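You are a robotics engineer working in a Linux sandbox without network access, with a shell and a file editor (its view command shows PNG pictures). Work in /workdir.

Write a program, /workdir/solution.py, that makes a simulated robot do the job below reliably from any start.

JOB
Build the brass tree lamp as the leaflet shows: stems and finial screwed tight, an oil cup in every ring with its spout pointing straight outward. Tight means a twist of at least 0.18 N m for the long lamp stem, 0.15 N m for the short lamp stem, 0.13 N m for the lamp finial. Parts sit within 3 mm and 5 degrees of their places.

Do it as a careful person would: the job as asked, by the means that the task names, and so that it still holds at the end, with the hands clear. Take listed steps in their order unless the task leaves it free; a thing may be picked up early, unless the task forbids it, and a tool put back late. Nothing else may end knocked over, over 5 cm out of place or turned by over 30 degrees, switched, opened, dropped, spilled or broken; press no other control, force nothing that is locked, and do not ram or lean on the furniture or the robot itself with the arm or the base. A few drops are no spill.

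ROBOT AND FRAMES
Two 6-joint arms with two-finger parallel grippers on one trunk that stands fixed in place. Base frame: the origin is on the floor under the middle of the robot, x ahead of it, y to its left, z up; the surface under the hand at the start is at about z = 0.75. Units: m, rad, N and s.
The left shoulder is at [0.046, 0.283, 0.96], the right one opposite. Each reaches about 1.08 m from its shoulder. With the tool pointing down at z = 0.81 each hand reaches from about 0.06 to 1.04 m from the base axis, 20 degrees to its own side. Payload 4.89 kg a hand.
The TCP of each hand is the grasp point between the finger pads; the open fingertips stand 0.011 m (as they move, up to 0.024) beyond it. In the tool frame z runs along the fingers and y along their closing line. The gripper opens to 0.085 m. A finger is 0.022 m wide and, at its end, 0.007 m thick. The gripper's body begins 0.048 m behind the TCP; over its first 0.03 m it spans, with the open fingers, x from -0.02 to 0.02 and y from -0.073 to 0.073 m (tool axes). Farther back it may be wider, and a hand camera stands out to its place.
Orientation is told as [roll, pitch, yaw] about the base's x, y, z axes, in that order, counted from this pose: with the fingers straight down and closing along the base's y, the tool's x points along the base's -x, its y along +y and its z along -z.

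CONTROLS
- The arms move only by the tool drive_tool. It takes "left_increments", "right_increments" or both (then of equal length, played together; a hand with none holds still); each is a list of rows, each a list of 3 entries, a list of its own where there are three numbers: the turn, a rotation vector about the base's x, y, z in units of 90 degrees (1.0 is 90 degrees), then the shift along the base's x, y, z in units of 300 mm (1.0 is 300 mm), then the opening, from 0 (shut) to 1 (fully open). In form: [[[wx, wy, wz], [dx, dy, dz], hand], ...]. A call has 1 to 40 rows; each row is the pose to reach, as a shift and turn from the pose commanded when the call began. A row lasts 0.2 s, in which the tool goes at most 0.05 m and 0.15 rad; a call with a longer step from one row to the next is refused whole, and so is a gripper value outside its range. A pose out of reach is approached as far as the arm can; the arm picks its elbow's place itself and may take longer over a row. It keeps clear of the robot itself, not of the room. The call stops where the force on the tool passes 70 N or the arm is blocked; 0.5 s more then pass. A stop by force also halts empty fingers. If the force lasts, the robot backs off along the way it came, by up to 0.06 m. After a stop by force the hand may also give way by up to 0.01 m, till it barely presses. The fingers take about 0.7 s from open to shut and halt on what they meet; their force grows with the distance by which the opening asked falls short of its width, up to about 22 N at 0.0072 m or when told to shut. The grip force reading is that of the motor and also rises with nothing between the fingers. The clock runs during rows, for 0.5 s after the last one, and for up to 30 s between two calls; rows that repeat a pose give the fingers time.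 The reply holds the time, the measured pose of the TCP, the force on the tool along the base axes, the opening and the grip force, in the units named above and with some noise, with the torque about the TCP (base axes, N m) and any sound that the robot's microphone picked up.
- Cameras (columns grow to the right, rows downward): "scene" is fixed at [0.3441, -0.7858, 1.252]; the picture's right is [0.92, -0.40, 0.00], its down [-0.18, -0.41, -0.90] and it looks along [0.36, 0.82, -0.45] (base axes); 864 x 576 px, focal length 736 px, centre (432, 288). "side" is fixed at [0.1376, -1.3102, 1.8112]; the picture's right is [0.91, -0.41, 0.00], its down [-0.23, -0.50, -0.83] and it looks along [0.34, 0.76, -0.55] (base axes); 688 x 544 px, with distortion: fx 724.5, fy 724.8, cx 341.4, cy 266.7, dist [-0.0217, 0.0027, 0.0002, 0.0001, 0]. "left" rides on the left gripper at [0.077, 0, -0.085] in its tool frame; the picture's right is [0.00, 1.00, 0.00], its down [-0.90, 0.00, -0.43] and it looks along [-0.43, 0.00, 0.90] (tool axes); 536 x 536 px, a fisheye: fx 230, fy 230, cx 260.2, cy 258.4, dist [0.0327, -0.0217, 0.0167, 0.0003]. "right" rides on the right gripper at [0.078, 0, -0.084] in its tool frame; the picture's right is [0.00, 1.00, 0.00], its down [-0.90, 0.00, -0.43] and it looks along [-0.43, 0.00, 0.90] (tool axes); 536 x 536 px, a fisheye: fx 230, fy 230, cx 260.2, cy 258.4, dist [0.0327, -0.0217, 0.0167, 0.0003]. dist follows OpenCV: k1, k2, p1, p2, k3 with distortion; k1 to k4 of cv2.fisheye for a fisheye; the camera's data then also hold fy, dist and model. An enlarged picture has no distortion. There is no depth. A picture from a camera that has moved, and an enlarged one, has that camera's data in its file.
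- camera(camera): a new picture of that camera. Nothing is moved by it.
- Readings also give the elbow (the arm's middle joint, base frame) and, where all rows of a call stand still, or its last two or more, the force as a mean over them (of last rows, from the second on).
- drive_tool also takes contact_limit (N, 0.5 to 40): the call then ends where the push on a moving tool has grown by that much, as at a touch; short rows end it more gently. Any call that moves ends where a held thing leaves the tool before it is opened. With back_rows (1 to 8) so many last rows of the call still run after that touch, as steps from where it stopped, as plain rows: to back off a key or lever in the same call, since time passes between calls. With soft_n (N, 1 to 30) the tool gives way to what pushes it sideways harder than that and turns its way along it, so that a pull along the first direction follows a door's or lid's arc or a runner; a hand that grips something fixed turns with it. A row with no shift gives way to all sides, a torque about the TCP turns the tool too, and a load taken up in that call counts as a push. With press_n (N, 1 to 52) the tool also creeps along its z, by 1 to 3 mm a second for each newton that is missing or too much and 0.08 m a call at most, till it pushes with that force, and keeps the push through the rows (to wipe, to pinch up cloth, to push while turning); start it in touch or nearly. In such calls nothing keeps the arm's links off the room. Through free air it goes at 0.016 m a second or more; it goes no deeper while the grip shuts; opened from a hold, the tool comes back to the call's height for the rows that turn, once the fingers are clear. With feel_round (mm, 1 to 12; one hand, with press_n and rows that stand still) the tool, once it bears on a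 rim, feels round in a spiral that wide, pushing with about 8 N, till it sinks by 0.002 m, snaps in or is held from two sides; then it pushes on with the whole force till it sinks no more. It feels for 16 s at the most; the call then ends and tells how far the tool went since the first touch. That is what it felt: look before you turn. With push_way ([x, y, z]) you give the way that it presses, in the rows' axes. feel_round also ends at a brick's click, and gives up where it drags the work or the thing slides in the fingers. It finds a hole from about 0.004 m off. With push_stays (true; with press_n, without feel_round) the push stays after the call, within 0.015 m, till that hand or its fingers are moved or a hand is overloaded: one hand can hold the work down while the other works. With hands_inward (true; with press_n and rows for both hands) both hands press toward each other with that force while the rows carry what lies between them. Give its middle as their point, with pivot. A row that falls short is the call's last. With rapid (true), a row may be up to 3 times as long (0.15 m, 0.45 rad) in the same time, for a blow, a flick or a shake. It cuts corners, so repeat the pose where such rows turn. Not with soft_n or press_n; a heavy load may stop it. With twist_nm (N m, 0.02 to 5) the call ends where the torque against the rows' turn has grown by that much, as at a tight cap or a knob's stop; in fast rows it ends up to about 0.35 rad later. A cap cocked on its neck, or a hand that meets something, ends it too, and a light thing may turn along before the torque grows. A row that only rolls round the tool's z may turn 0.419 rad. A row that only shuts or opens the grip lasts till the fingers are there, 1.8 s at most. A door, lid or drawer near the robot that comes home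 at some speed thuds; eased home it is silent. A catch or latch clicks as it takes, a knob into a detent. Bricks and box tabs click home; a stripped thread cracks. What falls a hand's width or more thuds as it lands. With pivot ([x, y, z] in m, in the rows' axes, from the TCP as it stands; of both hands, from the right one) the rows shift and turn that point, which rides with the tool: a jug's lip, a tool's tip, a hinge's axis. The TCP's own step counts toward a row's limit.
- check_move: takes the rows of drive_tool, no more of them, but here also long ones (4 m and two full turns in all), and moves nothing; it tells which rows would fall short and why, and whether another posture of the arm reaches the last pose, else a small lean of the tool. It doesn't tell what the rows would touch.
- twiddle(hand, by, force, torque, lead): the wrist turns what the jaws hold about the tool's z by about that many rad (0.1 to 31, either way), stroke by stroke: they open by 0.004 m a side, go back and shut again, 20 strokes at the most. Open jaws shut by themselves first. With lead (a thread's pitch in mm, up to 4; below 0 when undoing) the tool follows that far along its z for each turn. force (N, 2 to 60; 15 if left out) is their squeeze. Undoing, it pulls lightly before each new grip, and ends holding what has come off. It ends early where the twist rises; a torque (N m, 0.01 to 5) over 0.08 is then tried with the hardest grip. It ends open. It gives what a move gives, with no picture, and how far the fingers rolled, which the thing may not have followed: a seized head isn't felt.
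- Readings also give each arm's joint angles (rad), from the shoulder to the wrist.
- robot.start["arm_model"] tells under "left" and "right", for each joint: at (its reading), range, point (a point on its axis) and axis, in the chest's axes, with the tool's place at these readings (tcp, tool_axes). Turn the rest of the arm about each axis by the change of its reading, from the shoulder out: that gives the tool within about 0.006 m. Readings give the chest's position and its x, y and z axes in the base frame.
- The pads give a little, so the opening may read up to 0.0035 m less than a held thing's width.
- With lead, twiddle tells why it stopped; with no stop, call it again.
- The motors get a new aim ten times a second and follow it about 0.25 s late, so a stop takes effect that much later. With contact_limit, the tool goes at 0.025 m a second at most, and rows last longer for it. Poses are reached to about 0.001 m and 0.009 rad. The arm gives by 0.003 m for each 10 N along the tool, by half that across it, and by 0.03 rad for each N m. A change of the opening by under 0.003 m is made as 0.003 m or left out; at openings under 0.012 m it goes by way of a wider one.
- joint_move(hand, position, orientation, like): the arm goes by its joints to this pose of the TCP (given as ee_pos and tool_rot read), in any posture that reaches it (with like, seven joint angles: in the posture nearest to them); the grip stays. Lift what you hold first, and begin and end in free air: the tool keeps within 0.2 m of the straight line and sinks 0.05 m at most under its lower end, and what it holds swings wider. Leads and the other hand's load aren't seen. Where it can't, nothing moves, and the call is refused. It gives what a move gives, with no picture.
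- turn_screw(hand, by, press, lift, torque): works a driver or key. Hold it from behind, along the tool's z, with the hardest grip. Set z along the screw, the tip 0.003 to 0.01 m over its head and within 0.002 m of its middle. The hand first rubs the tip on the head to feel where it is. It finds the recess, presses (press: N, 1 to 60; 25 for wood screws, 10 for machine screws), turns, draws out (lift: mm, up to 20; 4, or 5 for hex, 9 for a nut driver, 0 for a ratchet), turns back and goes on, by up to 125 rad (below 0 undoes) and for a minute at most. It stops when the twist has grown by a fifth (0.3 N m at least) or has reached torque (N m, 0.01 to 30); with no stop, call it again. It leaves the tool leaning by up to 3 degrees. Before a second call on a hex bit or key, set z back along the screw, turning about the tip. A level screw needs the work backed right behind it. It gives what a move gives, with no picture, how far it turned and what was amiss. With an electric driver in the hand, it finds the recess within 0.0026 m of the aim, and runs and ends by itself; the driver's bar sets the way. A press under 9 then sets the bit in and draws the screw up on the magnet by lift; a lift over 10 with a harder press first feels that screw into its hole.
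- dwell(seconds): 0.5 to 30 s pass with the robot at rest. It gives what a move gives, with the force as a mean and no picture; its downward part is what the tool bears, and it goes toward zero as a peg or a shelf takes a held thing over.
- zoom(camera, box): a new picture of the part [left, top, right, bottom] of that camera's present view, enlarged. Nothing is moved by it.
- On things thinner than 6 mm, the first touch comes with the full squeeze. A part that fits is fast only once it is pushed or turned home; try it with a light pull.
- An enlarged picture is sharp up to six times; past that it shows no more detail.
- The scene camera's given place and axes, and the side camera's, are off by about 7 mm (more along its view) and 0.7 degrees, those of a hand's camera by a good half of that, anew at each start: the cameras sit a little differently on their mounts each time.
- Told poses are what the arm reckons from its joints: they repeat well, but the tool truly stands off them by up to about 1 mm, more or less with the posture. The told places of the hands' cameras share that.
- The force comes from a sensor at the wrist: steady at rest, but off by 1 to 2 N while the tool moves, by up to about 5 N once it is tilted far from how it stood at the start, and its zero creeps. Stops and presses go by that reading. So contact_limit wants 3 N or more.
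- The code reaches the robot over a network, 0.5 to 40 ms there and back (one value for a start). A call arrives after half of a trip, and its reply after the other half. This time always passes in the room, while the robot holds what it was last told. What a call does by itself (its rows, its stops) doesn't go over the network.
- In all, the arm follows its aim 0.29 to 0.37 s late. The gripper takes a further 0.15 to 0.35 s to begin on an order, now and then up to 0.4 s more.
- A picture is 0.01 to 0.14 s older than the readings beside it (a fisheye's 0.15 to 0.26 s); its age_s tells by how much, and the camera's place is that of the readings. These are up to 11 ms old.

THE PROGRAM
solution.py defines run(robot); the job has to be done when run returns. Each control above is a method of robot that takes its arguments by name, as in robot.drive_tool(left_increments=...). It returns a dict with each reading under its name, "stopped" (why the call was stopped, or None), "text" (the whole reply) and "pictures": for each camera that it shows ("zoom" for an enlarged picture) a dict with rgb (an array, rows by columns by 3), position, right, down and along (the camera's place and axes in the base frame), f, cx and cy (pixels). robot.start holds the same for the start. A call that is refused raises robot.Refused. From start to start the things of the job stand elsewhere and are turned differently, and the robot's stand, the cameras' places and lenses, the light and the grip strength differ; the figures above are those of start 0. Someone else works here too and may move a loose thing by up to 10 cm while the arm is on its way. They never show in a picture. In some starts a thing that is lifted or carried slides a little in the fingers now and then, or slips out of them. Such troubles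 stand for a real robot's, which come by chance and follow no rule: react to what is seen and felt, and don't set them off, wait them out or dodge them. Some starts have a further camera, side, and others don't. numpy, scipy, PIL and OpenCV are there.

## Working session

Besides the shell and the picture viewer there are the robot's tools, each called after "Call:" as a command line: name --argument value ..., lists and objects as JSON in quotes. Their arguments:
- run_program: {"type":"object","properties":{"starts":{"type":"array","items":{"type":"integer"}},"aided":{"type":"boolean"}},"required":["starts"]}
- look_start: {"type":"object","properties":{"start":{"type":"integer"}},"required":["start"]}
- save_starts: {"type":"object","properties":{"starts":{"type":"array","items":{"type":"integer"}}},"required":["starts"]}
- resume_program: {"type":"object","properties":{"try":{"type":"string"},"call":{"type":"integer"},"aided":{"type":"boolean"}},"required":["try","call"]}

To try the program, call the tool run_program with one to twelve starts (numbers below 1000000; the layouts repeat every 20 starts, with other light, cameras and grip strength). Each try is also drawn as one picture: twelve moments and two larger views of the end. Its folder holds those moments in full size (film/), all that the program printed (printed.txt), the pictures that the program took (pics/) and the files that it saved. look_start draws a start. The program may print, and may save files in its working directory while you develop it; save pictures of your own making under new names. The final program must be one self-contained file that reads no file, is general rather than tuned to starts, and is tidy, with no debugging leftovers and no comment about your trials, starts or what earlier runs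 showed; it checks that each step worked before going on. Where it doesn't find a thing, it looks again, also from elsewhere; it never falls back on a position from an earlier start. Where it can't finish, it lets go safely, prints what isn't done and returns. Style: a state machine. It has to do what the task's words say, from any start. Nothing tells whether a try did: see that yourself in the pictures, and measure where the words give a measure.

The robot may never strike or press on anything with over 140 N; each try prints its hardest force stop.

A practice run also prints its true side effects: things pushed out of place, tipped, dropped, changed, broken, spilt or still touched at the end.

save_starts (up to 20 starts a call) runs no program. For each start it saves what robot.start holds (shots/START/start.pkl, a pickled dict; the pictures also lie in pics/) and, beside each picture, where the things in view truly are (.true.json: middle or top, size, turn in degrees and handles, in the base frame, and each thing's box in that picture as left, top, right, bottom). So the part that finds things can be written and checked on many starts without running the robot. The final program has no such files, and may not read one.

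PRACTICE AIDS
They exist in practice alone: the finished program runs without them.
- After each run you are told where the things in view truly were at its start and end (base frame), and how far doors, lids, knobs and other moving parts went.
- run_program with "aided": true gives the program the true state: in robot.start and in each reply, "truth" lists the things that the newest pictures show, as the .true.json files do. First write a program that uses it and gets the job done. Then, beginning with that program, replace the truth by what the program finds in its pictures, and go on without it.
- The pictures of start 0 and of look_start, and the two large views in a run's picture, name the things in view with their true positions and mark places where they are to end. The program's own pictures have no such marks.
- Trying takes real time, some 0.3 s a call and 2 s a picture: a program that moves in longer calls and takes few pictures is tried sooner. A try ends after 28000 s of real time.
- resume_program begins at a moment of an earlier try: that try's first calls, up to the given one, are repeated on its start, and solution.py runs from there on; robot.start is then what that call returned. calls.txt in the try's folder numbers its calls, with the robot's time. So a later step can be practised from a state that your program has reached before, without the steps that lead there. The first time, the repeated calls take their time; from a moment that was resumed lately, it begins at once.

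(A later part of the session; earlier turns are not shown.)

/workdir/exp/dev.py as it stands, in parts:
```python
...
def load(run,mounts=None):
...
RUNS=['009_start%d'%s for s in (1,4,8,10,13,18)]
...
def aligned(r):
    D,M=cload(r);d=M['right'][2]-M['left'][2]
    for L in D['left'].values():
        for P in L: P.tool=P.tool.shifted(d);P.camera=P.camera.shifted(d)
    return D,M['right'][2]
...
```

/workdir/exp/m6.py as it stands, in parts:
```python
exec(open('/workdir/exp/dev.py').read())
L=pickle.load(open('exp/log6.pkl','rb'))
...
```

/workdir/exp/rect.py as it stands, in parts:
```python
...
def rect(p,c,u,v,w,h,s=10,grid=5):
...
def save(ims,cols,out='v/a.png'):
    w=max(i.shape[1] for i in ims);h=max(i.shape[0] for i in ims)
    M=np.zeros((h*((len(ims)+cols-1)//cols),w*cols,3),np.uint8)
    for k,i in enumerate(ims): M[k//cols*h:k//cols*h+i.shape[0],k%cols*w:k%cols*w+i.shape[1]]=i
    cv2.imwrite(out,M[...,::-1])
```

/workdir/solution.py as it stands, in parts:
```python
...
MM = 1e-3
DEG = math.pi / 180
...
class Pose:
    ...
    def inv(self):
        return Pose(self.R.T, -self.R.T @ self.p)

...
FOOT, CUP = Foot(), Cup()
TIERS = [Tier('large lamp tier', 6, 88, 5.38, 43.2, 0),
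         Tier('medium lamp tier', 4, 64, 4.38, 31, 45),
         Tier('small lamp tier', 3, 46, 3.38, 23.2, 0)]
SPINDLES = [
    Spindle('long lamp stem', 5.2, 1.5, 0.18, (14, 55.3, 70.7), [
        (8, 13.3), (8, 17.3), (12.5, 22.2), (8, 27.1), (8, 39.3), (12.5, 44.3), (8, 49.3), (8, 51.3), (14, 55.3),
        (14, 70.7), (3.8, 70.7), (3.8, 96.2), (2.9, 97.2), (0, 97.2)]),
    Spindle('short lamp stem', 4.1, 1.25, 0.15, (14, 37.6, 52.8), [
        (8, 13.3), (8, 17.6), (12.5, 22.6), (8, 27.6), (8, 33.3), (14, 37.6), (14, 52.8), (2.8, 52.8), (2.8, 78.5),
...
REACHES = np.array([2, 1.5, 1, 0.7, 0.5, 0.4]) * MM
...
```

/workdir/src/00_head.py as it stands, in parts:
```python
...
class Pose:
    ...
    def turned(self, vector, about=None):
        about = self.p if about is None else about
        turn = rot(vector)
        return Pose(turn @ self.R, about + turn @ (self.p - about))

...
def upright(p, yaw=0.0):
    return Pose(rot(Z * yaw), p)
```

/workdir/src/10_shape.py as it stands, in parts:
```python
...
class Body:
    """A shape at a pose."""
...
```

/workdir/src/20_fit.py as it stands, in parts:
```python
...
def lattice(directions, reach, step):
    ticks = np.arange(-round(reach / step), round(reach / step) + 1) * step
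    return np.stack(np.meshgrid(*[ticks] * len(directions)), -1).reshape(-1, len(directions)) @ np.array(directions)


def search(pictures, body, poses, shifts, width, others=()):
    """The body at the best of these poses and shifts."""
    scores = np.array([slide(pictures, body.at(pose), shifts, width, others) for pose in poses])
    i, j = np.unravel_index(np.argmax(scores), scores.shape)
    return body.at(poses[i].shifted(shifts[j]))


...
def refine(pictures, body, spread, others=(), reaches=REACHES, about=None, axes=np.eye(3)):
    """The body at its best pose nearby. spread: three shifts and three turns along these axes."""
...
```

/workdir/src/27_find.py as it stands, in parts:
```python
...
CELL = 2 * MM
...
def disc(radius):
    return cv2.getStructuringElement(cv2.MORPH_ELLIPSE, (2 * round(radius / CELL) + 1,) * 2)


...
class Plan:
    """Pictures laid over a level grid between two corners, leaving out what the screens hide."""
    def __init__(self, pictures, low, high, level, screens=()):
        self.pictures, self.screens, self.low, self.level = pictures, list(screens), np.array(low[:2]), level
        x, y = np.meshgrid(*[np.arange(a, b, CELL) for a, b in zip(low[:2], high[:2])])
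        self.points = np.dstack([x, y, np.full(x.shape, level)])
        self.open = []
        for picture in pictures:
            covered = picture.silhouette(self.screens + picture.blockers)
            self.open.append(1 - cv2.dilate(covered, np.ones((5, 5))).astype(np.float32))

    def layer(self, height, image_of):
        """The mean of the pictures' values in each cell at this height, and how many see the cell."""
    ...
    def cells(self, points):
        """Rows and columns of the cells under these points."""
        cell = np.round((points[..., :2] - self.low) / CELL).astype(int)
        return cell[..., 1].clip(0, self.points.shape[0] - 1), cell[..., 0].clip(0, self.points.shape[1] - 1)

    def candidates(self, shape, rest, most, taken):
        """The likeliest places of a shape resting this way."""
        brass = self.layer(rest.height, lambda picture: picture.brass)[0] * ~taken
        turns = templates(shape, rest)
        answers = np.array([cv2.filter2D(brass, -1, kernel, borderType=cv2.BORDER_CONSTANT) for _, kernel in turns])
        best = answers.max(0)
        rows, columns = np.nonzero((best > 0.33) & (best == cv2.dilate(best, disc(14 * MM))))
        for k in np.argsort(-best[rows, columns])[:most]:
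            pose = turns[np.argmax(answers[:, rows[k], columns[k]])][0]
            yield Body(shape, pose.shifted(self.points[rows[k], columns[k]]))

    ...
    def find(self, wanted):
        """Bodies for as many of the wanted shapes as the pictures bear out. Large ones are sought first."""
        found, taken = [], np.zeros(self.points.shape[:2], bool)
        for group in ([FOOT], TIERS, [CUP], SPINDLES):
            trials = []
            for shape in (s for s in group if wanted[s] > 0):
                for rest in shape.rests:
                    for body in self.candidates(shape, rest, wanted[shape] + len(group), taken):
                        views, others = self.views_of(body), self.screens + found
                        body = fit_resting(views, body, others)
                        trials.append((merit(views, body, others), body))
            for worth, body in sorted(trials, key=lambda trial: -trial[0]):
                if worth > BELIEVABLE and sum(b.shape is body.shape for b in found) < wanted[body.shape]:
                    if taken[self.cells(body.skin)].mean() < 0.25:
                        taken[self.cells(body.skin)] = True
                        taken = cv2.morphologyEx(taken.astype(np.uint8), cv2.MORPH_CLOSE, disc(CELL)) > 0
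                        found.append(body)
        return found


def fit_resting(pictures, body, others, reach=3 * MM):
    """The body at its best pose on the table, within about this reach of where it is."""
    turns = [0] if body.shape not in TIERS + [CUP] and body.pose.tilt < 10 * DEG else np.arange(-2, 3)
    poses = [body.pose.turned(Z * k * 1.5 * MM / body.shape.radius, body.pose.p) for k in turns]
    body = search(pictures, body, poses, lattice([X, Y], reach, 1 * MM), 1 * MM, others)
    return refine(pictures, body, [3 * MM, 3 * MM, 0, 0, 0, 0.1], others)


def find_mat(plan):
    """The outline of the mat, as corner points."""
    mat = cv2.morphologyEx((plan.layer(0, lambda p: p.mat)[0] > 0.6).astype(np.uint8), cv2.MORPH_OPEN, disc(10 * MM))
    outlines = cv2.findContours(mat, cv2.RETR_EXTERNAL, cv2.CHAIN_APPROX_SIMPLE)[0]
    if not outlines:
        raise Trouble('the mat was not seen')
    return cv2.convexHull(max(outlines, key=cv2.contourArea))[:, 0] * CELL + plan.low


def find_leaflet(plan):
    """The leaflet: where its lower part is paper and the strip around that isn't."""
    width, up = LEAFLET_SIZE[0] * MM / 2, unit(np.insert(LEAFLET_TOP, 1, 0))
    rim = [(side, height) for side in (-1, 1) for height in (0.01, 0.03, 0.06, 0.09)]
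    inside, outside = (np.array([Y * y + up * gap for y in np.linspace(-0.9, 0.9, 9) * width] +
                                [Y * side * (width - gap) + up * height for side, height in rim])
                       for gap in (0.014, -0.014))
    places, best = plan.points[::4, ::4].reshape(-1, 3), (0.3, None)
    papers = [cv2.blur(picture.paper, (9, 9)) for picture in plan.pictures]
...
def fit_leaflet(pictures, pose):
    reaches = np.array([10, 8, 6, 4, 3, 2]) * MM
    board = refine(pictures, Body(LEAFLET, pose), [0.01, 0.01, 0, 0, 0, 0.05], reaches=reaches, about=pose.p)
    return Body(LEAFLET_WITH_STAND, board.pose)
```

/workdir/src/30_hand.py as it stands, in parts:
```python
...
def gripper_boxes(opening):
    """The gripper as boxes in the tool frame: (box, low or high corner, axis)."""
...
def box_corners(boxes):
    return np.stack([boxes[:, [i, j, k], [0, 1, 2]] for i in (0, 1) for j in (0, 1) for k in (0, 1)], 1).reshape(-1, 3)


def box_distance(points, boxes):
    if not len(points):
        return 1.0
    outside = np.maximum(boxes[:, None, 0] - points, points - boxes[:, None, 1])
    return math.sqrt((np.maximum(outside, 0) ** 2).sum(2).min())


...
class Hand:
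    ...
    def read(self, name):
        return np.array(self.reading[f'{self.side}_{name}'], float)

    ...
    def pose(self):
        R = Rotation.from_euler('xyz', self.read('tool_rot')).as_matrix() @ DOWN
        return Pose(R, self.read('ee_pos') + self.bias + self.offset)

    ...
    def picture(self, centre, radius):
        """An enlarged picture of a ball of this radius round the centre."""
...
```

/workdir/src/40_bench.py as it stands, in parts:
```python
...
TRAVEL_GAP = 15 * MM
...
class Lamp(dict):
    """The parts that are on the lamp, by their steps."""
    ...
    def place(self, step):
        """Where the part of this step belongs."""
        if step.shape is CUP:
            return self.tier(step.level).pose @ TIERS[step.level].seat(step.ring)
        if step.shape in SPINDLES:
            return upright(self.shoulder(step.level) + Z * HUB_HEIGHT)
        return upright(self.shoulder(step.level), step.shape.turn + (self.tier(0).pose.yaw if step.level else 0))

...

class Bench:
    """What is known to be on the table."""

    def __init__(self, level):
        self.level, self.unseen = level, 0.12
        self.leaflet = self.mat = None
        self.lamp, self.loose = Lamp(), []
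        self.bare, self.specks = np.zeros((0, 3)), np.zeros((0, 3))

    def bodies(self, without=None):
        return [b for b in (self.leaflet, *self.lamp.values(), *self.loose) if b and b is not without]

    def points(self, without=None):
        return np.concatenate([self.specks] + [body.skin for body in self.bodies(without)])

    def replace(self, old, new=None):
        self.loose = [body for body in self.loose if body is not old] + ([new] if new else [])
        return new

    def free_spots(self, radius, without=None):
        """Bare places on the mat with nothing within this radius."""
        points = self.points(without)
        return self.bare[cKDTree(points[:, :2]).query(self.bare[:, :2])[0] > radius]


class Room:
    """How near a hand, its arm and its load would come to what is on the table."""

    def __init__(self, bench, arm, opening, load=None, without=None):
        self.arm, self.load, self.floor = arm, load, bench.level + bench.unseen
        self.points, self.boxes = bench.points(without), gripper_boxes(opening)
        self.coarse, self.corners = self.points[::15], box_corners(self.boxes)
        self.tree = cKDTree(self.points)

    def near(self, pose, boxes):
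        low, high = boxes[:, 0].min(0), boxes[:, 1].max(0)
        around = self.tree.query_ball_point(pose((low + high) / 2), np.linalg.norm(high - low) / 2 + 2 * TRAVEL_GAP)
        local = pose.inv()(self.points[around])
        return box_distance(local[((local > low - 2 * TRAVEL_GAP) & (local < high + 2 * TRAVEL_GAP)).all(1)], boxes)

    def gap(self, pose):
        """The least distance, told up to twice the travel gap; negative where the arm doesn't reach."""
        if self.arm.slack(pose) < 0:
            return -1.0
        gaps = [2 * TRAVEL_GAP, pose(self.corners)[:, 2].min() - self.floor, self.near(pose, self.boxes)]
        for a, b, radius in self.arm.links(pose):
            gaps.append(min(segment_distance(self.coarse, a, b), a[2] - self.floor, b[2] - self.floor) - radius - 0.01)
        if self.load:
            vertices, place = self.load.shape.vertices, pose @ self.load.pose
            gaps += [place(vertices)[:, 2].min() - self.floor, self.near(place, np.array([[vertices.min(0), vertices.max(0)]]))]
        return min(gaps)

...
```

```bash
cd /workdir && python3 - <<'E'
s=open('src/40_bench.py').read()
a=s.index("class Bench:");b=s.index("    def gap(self, pose):")
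s=s[:a]+'''class Bench:
    """What is known to be on the table. unseen is the height to keep clear while things aren't found yet."""

    def __init__(self, level):
        self.level, self.unseen = level, 0.12
        self.leaflet = self.mat = None
        self.lamp, self.loose = Lamp(), []
        self.specks, self.bare = (), np.zeros((0, 3))

    def fixtures(self):
        return [self.leaflet, *self.lamp.values()] if self.leaflet else []

    def others(self, body=None):
        return [b for b in self.fixtures() + self.loose if b is not body]

    def cloud(self, without=None):
        return point_tree(tuple(self.others(without)) + self.specks)

    def replace(self, old, new=None):
        self.loose = [body for body in self.loose if body is not old] + ([new] if new else [])
        return new

    def missing(self):
        return PARTS - collections.Counter(body.shape for body in self.others())

    def free_spots(self, radius, without):
        """Bare places on the mat with nothing within this radius, as seen from above."""
        return self.bare[cKDTree(self.cloud(without).data[::3, :2]).query(self.bare[:, :2])[0] > radius]


@functools.lru_cache(8)
def point_tree(bodies):
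    return cKDTree(np.concatenate([np.zeros((1, 3))] + [body.skin for body in bodies]), balanced_tree=False)


class Room:
    """How near a hand, its arm and its load would come to what is on the table."""

    def __init__(self, bench, arm, opening, load=None, without=None):
        self.arm, self.load, self.floor = arm, load, bench.level + bench.unseen
        self.cloud, self.boxes = bench.cloud(without), gripper_boxes(opening)
        self.coarse, self.corners = self.cloud.data[::15], box_corners(self.boxes)

    def near(self, pose, boxes):
        low, high = boxes[:, 0].min(0) - 2 * TRAVEL_GAP, boxes[:, 1].max(0) + 2 * TRAVEL_GAP
        around = self.cloud.query_ball_point(pose((low + high) / 2), np.linalg.norm(high - low) / 2)
        local = pose.inv()(self.cloud.data[around])
        return box_distance(local[((local > low) & (local < high)).all(1)], boxes)

'''+s[b:]
s=s.replace("            gaps += [place(vertices)[:, 2].min() - self.floor, self.near(place, np.array([[vertices.min(0), vertices.max(0)]]))]\n","            box = np.array([[vertices.min(0), vertices.max(0)]])\n            gaps += [place(vertices)[:, 2].min() - self.floor, self.near(place, box)]\n")
open('src/40_bench.py','w').write(s)

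s=open('src/27_find.py').read()
s=s.replace('''    def candidates(self, shape, rest, most, taken):
        """The likeliest places of a shape resting this way."""
        brass = self.layer(rest.height, lambda picture: picture.brass)[0] * ~taken
''','''    def candidates(self, shape, rest, most):
        """The likeliest places of a shape resting this way."""
        if rest.height not in self.brass:
            self.brass[rest.height] = self.layer(rest.height, lambda picture: picture.brass)[0]
        brass = self.brass[rest.height] * (1 - self.taken)
''').replace("        self.open = []\n","        self.brass, self.taken, self.open = {}, np.zeros(x.shape, np.uint8), []\n")
s=s.replace("found, taken = [], np.zeros(self.points.shape[:2], bool)","found = []").replace(" + len(group), taken)"," + len(group))")
s=s.replace('''                    if taken[self.cells(body.skin)].mean() < 0.25:
                        taken[self.cells(body.skin)] = True
                        taken = cv2.morphologyEx(taken.astype(np.uint8), cv2.MORPH_CLOSE, disc(CELL)) > 0
''','''                    if self.taken[self.cells(body.skin)].mean() < 0.25:
                        self.taken[self.cells(body.skin)] = 1
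                        self.taken = cv2.morphologyEx(self.taken, cv2.MORPH_CLOSE, disc(CELL))
''').replace("for group in ([FOOT], TIERS, [CUP], SPINDLES):","for group in (TIERS, [CUP], SPINDLES):")
a=s.index("def fit_resting");b=s.index("def find_mat")
s=s[:a]+'''def fit_resting(pictures, body, others, reach=3 * MM):
    """The body at its best pose on its support, within about this reach of where it is."""
    turns = [0] if body.shape not in TIERS and body.pose.tilt < 20 * DEG else np.arange(-2, 3)
    poses = [body.pose.turned(Z * k * reach / 2 / body.shape.radius, body.pose.p) for k in turns]
    body = search(pictures, body, poses, lattice([X, Y], reach, 1 * MM), 1 * MM, others)
    if body.shape is CUP:
        body = find_spout(pictures, refine(pictures, body, [3 * MM, 3 * MM, 0, 0, 0, 0], others, REACHES[1:4]), others)
    return refine(pictures, body, [3 * MM, 3 * MM, 0, 0, 0, 0.1], others, about=body.pose.p)


def find_spout(pictures, cup, others):
    poses = [cup.pose.turned(cup.pose.axis * turn) for turn in np.arange(0, 360, 6) * DEG]
    return search(pictures, cup, poses, np.zeros((1, 3)), 0.7 * MM, others)


def find_specks(plan, mat):
    """Points of the pegs and whatever else is on the mat but isn't among the plan's screens."""
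    busy, seen = plan.layer(4 * MM, lambda p: np.sqrt(sum((slope ** 2).sum(2) for slope in p.slopes)))
    inside = cv2.fillConvexPoly(np.zeros(busy.shape, np.uint8), np.column_stack(plan.cells(mat)[::-1]), 1)
    for body in plan.screens:
        inside[plan.cells(body.skin)] = 0
    return plan.points[(busy > 7) & (seen > 0.9) & (cv2.erode(inside, disc(10 * MM)) > 0)] + 6 * MM * Z


'''+s[b:]
open('src/27_find.py','w').write(s)
E
cat > exp/f1.py <<'E'
exec(open('/workdir/exp/dev.py').read())
ims=[]
for r in RUNS:
    D,T=load(r);t=time.time()
    plan=Plan(D['left']['wide']+D['right']['wide'],(.4,-.65),(1.15,.65),.75)
    lf=find_leaflet(plan)
    D,f=aligned(r);pics=D['left']['survey']+D['right']['survey'];t=time.time()
    lf=fit_leaflet(pics+D['left']['wide']+D['right']['wide'],upright([*lf.pose.p[:2],f[2]],lf.pose.yaw))
    foot=Body(FOOT,upright(f))
    plan=Plan(pics,(.45,-.55),(1.12,.6),f[2],[lf,foot]);mat=find_mat(plan)
    found=plan.find(PARTS-collections.Counter([FOOT]))
    plan2=Plan(pics,(.45,-.55),(1.12,.6),f[2],[lf,foot]+found)
    sp=find_specks(plan2,mat)
    print(r,len(found),'%.1fs'%(time.time()-t),len(sp),np.array([b.pose.yaw/DEG for b in found if b.shape is CUP]).round())
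    busy=plan2.layer(4 * MM, lambda p: np.sqrt(sum((slope ** 2).sum(2) for slope in p.slopes)))[0]
    im=np.dstack([np.clip(busy*20,0,255)]*3).astype(np.uint8);im[plan.cells(sp)]=(255,0,0);cv2.polylines(im,[np.column_stack(plan.cells(mat)[::-1])],True,(0,255,0))
    ims.append(np.ascontiguousarray(im.transpose(1,0,2)[::-1,::-1]))
    pickle.dump(dict(leaflet=(lf.pose.R,lf.pose.p),foot=f,mat=mat,specks=sp,loose=[(b.shape.name,b.pose.R,b.pose.p) for b in found]),open(f'exp/bench_{r.split("start")[1]}.pkl','wb'))
rect.save(ims,3)
E
python3 exp/f1.py
```

```text
009_start1 19 24.5s 487 [ -91.  -91.  -90.  -90.  -90.  -91.  -90.  -91.  -90.  -90. -136.  -91.  -90.]
009_start4 19 21.0s 361 [ -90.  -91.  -84.  -88.  -90.  -88.  -90.  -90. -124.  -89.  -91.  -90.  -91.]
009_start8 19 19.4s 3694 [-91. -90. -91. -91. -90. -95. -90. -91. -90. -91. 180. -91. -91.]
009_start10 19 18.7s 1345 [-91. -91. -91. -90. -90. -97. -90. -83. -89. -91. -91. -90. -90.]
009_start13 19 19.1s 651 [-90. -90. -52. -90. -91. -90. -90. -91. -90. -85. -91. -90. -89.]
009_start18 19 19.9s 1880 [-90. -89. -90. -49. -91. -91. -90. -90. -89. -90. -91. -91. -90.]
```

View /workdir/v/a.png

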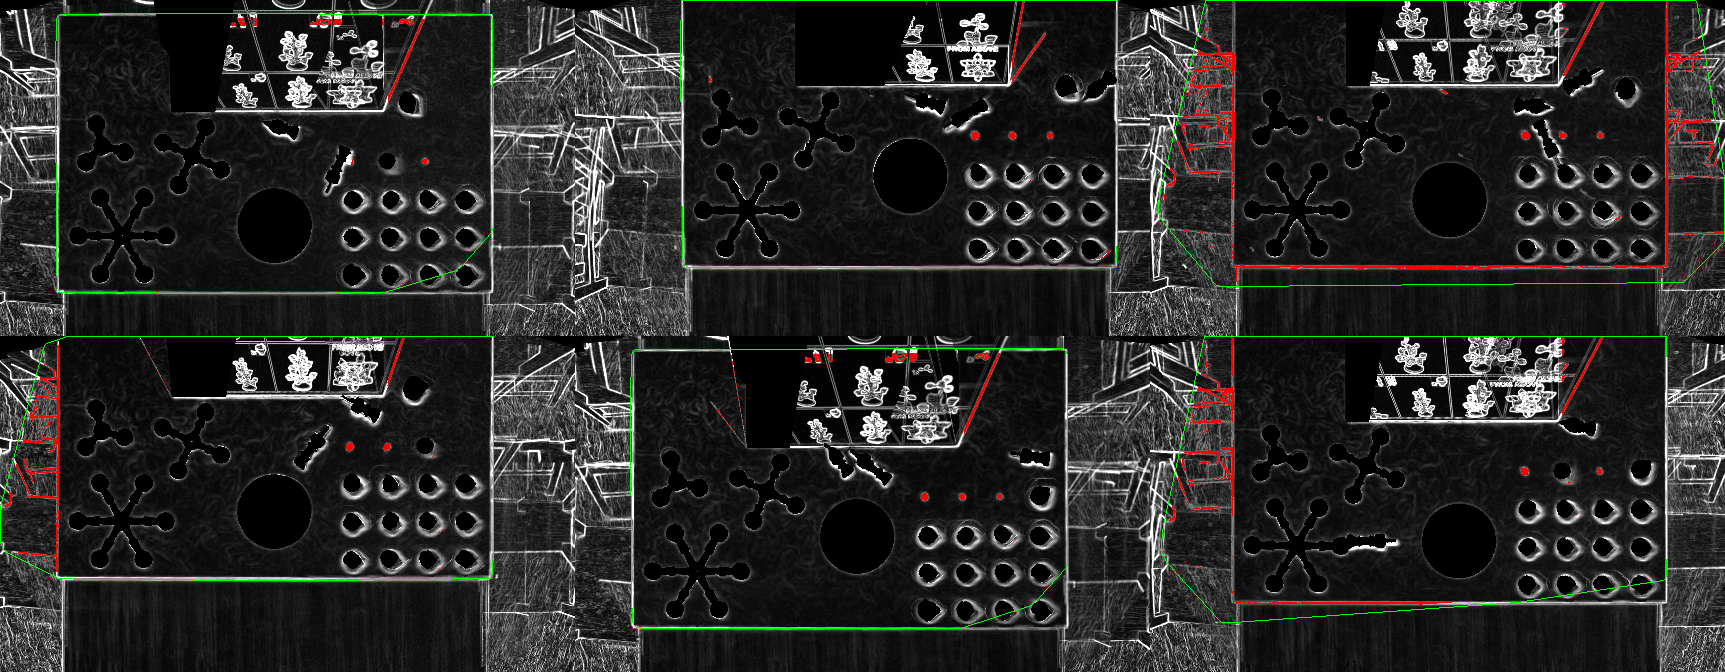

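```bash
cd /workdir && ls && wc -l src/*.py && cat build.sh && cat src/00_head.py src/10_shape.py src/15_parts.py
```

```text
__pycache__
build.sh
exp
mont.py
pics
runs
shots
solution.py
src
start0
v
   99 src/00_head.py
   88 src/10_shape.py
  102 src/15_parts.py
  246 src/20_fit.py
   33 src/25_calibrate.py
  157 src/27_find.py
  223 src/30_hand.py
  188 src/40_bench.py
 1136 total
#!/bin/bash
# usage: build.sh [extra files appended for development]
cd /workdir
cat src/*.py "$@" > solution.py
if [ $# -gt 0 ]; then sed -i 's/^        self.nearness_maps, self.silhouettes = {}, {}$/&; self.raw = data["rgb"]/' solution.py; fi
python3 -m py_compile solution.py
"""Builds the brass tree lamp in the leaflet's order.

The parts are found by fitting their known shapes to the hand cameras' pictures.
run() steps through a state machine; each state checks its own result.
"""
import collections
import functools
import itertools
import math

import cv2
import numpy as np
from scipy.optimize import least_squares
from scipy.spatial import cKDTree
from scipy.spatial.transform import Rotation

MM = 1e-3
DEG = math.pi / 180
X, Y, Z = np.eye(3)


class Trouble(Exception):
    """A step didn't work; the state machine decides how to go on."""


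# ---------------------------------------------------------------- geometry

def rot(vector):
    return Rotation.from_rotvec(vector).as_matrix()


def rotvec(matrix):
    return Rotation.from_matrix(matrix).as_rotvec()


def unit(v):
    return v / (np.linalg.norm(v, axis=-1, keepdims=True) + 1e-15)


def wrap(angle, period=2 * math.pi):
    return (angle + period / 2) % period - period / 2


def heading(angle):
    return np.array([math.cos(angle), math.sin(angle), 0.0])


def bearing(v):
    return math.atan2(v[1], v[0])


def angle_between(a, b):
    return math.atan2(np.linalg.norm(np.cross(a, b)), a @ b)


def swing(a, b):
    """The smallest rotation that takes the direction a to b."""
    return rot(unit(np.cross(a, b)) * angle_between(a, b))


class Pose:
    """A rigid placement: rotation R and position p."""

    def __init__(self, R=np.eye(3), p=(0, 0, 0)):
        self.R, self.p = np.array(R, float), np.array(p, float)

    def __matmul__(self, other):
        return Pose(self.R @ other.R, self.R @ other.p + self.p)

    def __call__(self, points):
        return np.asarray(points) @ self.R.T + self.p

    def inv(self):
        return Pose(self.R.T, -self.R.T @ self.p)

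    def shifted(self, step):
        return Pose(self.R, self.p + step)

    def turned(self, vector, about=None):
        about = self.p if about is None else about
        turn = rot(vector)
        return Pose(turn @ self.R, about + turn @ (self.p - about))

    @property
    def axis(self):
        return self.R[:, 2]

    @property
    def yaw(self):
        return bearing(self.R[:, 0])

    @property
    def tilt(self):
        return angle_between(self.axis, Z)


def upright(p, yaw=0.0):
    return Pose(rot(Z * yaw), p)


# ---------------------------------------------------------------- shapes

def lathe(profile, sides=36, at=(0, 0)):
    """Rings of points of a turned body; the profile is (radius, height) in mm, bottom first."""
    r, z = np.array(profile, float).T
    a = np.arange(sides) * 2 * math.pi / sides
    return np.stack([at[0] + np.outer(r, np.cos(a)), at[1] + np.outer(r, np.sin(a)),
                     np.outer(z, np.ones(sides))], -1) * MM


def prism(outline, bottom, top):
    """Rings of points of a flat piece with this anticlockwise outline, in mm.

    The outline runs out along one side and back along the other, with as many points on each.
    """
    outline = np.array(outline, float)
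    spine = 0.49 * (outline + outline[::-1]) + 0.02 * outline.mean(0)
    layers = ((spine, bottom), (outline, bottom), (outline, top), (spine, top))
    return np.array([np.column_stack([xy, np.full(len(xy), z)]) for xy, z in layers]) * MM


class Shape:
    """A mesh made of lofts, with points along its edges to be matched against pictures."""

    def __init__(self, lofts, crease=42 * DEG, spacing=1.2 * MM):
        self.spacing = spacing
        ends, normals, triangles, first = [], [], [], 0
        for loft in lofts:
            index = first + np.arange(loft.shape[0] * loft.shape[1]).reshape(loft.shape[:2])
            first += index.size
            beside, after = np.roll(index, -1, 1), np.roll(loft, -1, 1)
            normal = unit(np.cross(after[1:] - loft[:-1], loft[1:] - after[:-1]) / MM ** 2)
            ends += [np.stack([index[1:-1], beside[1:-1]], -1), np.stack([index[:-1], index[1:]], -1)]
            normals += [np.stack([normal[:-1], normal[1:]], 2), np.stack([np.roll(normal, 1, 1), normal], 2)]
            triangles += [np.stack([index[:-1], beside[:-1], beside[1:]], -1),
                          np.stack([index[:-1], beside[1:], index[1:]], -1)]
        self.vertices = np.concatenate([loft.reshape(-1, 3) for loft in lofts])
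        self.triangles = np.concatenate([t.reshape(-1, 3) for t in triangles])
        ends = np.concatenate([e.reshape(-1, 2) for e in ends])
        normals = np.concatenate([n.reshape(-1, 2, 3) for n in normals])
        run = self.vertices[ends[:, 1]] - self.vertices[ends[:, 0]]
        length = np.linalg.norm(run, axis=1)
        real = (length > 0.05 * MM) & (np.linalg.norm(normals, axis=2).min(1) > 0.5)
        count = np.where(real, np.maximum(1, np.round(length / spacing)), 0).astype(int)
        edge = np.repeat(np.arange(len(ends)), count)
        self.ends = ends[edge]
        self.along = (np.arange(len(edge)) - (np.cumsum(count) - count)[edge] + 0.5) / count[edge]
        self.points = self.vertices[self.ends[:, 0]] + run[edge] * self.along[:, None]
        self.tangents, self.normals = unit(run[edge]), normals[edge]
        self.sharp = (self.normals[:, 0] * self.normals[:, 1]).sum(1) < math.cos(crease)
        self.middle = (self.vertices.min(0) + self.vertices.max(0)) / 2
        self.radius = np.linalg.norm(self.vertices - self.middle, axis=1).max()

    def skin(self):
        """Points spread evenly over the surface."""
        corners, cell = self.vertices[self.triangles], 2 * self.spacing
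        area = np.linalg.norm(np.cross(corners[:, 1] - corners[:, 0], corners[:, 2] - corners[:, 0]), axis=1) / 2
        random = np.random.default_rng(0)
        chosen = random.choice(len(area), int(6 * area.sum() / cell ** 2), p=area / area.sum())
        inner = np.einsum('nk,nkj->nj', random.dirichlet([1, 1, 1], len(chosen)), corners[chosen])
        points = np.concatenate([self.points[self.sharp], inner])
        return points[np.unique(np.floor(points / cell), axis=0, return_index=True)[1]]

    def edges_facing(self, eye):
        """Indices of the creases and outline points that face an eye at this place."""
        front = np.einsum('nkj,nj->nk', self.normals, eye - self.points) > 0
        return np.flatnonzero((front[:, 0] != front[:, 1]) | (self.sharp & front[:, 0]))


class Body:
    """A shape at a pose."""

    def __init__(self, shape, pose):
        self.shape, self.pose = shape, pose

    @property
    def middle(self):
        return self.pose(self.shape.middle)

    def skin(self):
        return self.pose(self.shape.skin)

    def at(self, pose):
        return Body(self.shape, pose)


# ---------------------------------------------------------------- the lamp's parts (profiles in mm)

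HUB_HEIGHT, HUB_RADIUS = 16 * MM, 15 * MM
RING_FLOOR, RING_HEIGHT = 3 * MM, 9.6 * MM
CUP_HEIGHT, CUP_RADIUS = 25.5 * MM, 20.5 * MM
STEM_RADIUS = 14 * MM


Rest = collections.namedtuple('Rest', 'pose height period')
Rest.__doc__ = 'A way to lie on the table: the pose, the height of the widest section, the turn that repeats it.'
Hold = collections.namedtuple('Hold', 'height width depth')
Hold.__doc__ = 'Where the fingers close: the height on the axis, the width there, how far the pads reach past it.'


class Foot(Shape):
    name = 'lamp foot'
    shoulder, height = 75 * MM, 102 * MM
    hold = Hold(54 * MM, 38 * MM, 6 * MM)

    def __init__(self):
        super().__init__([lathe([
            (0, 0), (72, 0), (72, 5), (70.5, 6.7), (66, 7.8), (62.5, 14), (45, 24.3), (27.6, 32), (16.3, 37.5),
            (12, 46), (19, 53.9), (12, 62.3), (12, 69.9), (18, 69.9), (18, 75), (4.8, 75), (4.8, 100.5),
            (4, 102), (0, 102)], 72)])
        self.rests = [Rest(Pose(), 8 * MM, 0)]


class Tier(Shape):
    """A hub with arms that end in rings; the first arm lies along x. turn is its angle in the leaflet."""
    height, hold = HUB_HEIGHT, Hold(11 * MM, 2 * HUB_RADIUS, 4.5 * MM)

    def __init__(self, name, arms, reach, bore, waist, turn):
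        self.name, self.arms, self.reach, self.turn = name, arms, reach * MM, turn * DEG
        self.period = 2 * math.pi / arms
        ring = lathe([(0, 0), (15.1, 0), (15.1, 9.6), (13.1, 9.6), (11.5, 8.1), (11.5, 3), (0, 3)], 24, (reach, 0))
        side = [(14, 5.5), (waist, 3.2), (waist + 3.9, 7.3), (reach - 14.4, 4)]
        arm = prism([(x, -y) for x, y in side] + side[::-1], 0, 4.3)
        hub = lathe([(bore, 8), (bore, 0), (15, 0), (15, 16), (bore, 16), (bore, 8)], 48)
        super().__init__([hub] + [piece @ rot(Z * k * self.period).T for k in range(arms) for piece in (ring, arm)])
        self.rests = [Rest(Pose(), 5 * MM, self.period), Rest(Pose(rot(X * math.pi), Z * HUB_HEIGHT), 12 * MM, self.period)]

    def seat(self, ring):
        """Where a cup sits in this ring, its spout (x) pointing outward."""
        return upright(self.reach * heading(ring * self.period) + RING_FLOOR * Z, ring * self.period)


class Spindle(Shape):
    """A stem or the finial: bored and tapped below, with a plain band for the fingers."""

    def __init__(self, name, bore, pitch, twist, band, profile):
        self.name, self.pitch, self.twist = name, pitch, twist
        self.band_radius, self.band_bottom, self.shoulder = np.array(band) * MM
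        self.height = profile[-1][1] * MM
        self.hold = Hold((self.band_bottom + self.shoulder) / 2, 2 * self.band_radius, 9 * MM)
        collar = [(0, 13), (bore, 13), (bore, 0), (14, 0), (14, 5.4), (10.9, 9.4), (10, 13.3)]
        super().__init__([lathe(collar + profile)], crease=62 * DEG)
        sag = (STEM_RADIUS - self.band_radius) / self.band_bottom
        lying = Pose(rot(Y * (math.pi / 2 + sag)), (-self.height / 2, 0, STEM_RADIUS))
        self.rests = [Rest(Pose(), self.shoulder - 5 * MM, 0), Rest(lying, STEM_RADIUS, 2 * math.pi)]


class Cup(Shape):
    name, height, hold = 'oil cup', CUP_HEIGHT, Hold(21 * MM, 2 * CUP_RADIUS, 7 * MM)

    def __init__(self):
        loft = lathe([(0, 0), (10.4, 0), (10.4, 7.2), (13.5, 8.8), (20.25, 17.1), (20.5, 25.5), (18.9, 25.5),
                      (17, 17.7), (9, 11), (0, 10)], 48)
        spout = np.exp(-(wrap(np.arange(48) * math.pi / 24) / 0.302) ** 2)
        loft[..., :2] *= (1 + 0.422 * np.outer([0, 0, 0, 0, 0.38, 1, 1, 0.38, 0, 0], spout))[..., None]
        super().__init__([loft], crease=60 * DEG)
        self.rests = [Rest(Pose(), 22 * MM, 2 * math.pi), Rest(Pose(rot(X * math.pi), Z * CUP_HEIGHT), 6 * MM, 2 * math.pi)]


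FOOT, CUP = Foot(), Cup()
TIERS = [Tier('large lamp tier', 6, 88, 5.38, 43.2, 0),
         Tier('medium lamp tier', 4, 64, 4.38, 31, 45),
         Tier('small lamp tier', 3, 46, 3.38, 23.2, 0)]
SPINDLES = [
    Spindle('long lamp stem', 5.2, 1.5, 0.18, (14, 55.3, 70.7), [
        (8, 13.3), (8, 17.3), (12.5, 22.2), (8, 27.1), (8, 39.3), (12.5, 44.3), (8, 49.3), (8, 51.3), (14, 55.3),
        (14, 70.7), (3.8, 70.7), (3.8, 96.2), (2.9, 97.2), (0, 97.2)]),
    Spindle('short lamp stem', 4.1, 1.25, 0.15, (14, 37.6, 52.8), [
        (8, 13.3), (8, 17.6), (12.5, 22.6), (8, 27.6), (8, 33.3), (14, 37.6), (14, 52.8), (2.8, 52.8), (2.8, 78.5),
        (2, 79.4), (0, 79.4)]),
    Spindle('lamp finial', 3.1, 1.0, 0.13, (13, 32.1, 46.1), [
        (7, 13.3), (7, 20.3), (11, 23.2), (7, 26.4), (13, 32.1), (13, 46.1), (8.2, 54.8), (3.1, 62.1), (0.8, 72),
        (0, 72)])]

PARTS = collections.Counter({FOOT: 1, CUP: sum(tier.arms for tier in TIERS), **dict.fromkeys(TIERS + SPINDLES, 1)})

LEAFLET_SIZE, LEAFLET_LEAN = np.array([420, 297]), 30 * DEG
LEAFLET_TOP = LEAFLET_SIZE[1] * np.array([math.sin(LEAFLET_LEAN), math.cos(LEAFLET_LEAN)])


def across_leaflet(outline):
    """A body as wide as the leaflet with this side view (x, z); the origin is the middle of its lower edge."""
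    return Shape([prism(outline, -LEAFLET_SIZE[0] / 2, LEAFLET_SIZE[0] / 2) @ rot(X * math.pi / 2).T], spacing=3 * MM)


LEAFLET = across_leaflet([(2, 0), LEAFLET_TOP + (2, 0), LEAFLET_TOP, (0, 0)])
LEAFLET_WITH_STAND = across_leaflet([(0, 0), (LEAFLET_TOP[0] + 10, 0), LEAFLET_TOP + (10, 0), LEAFLET_TOP])
```

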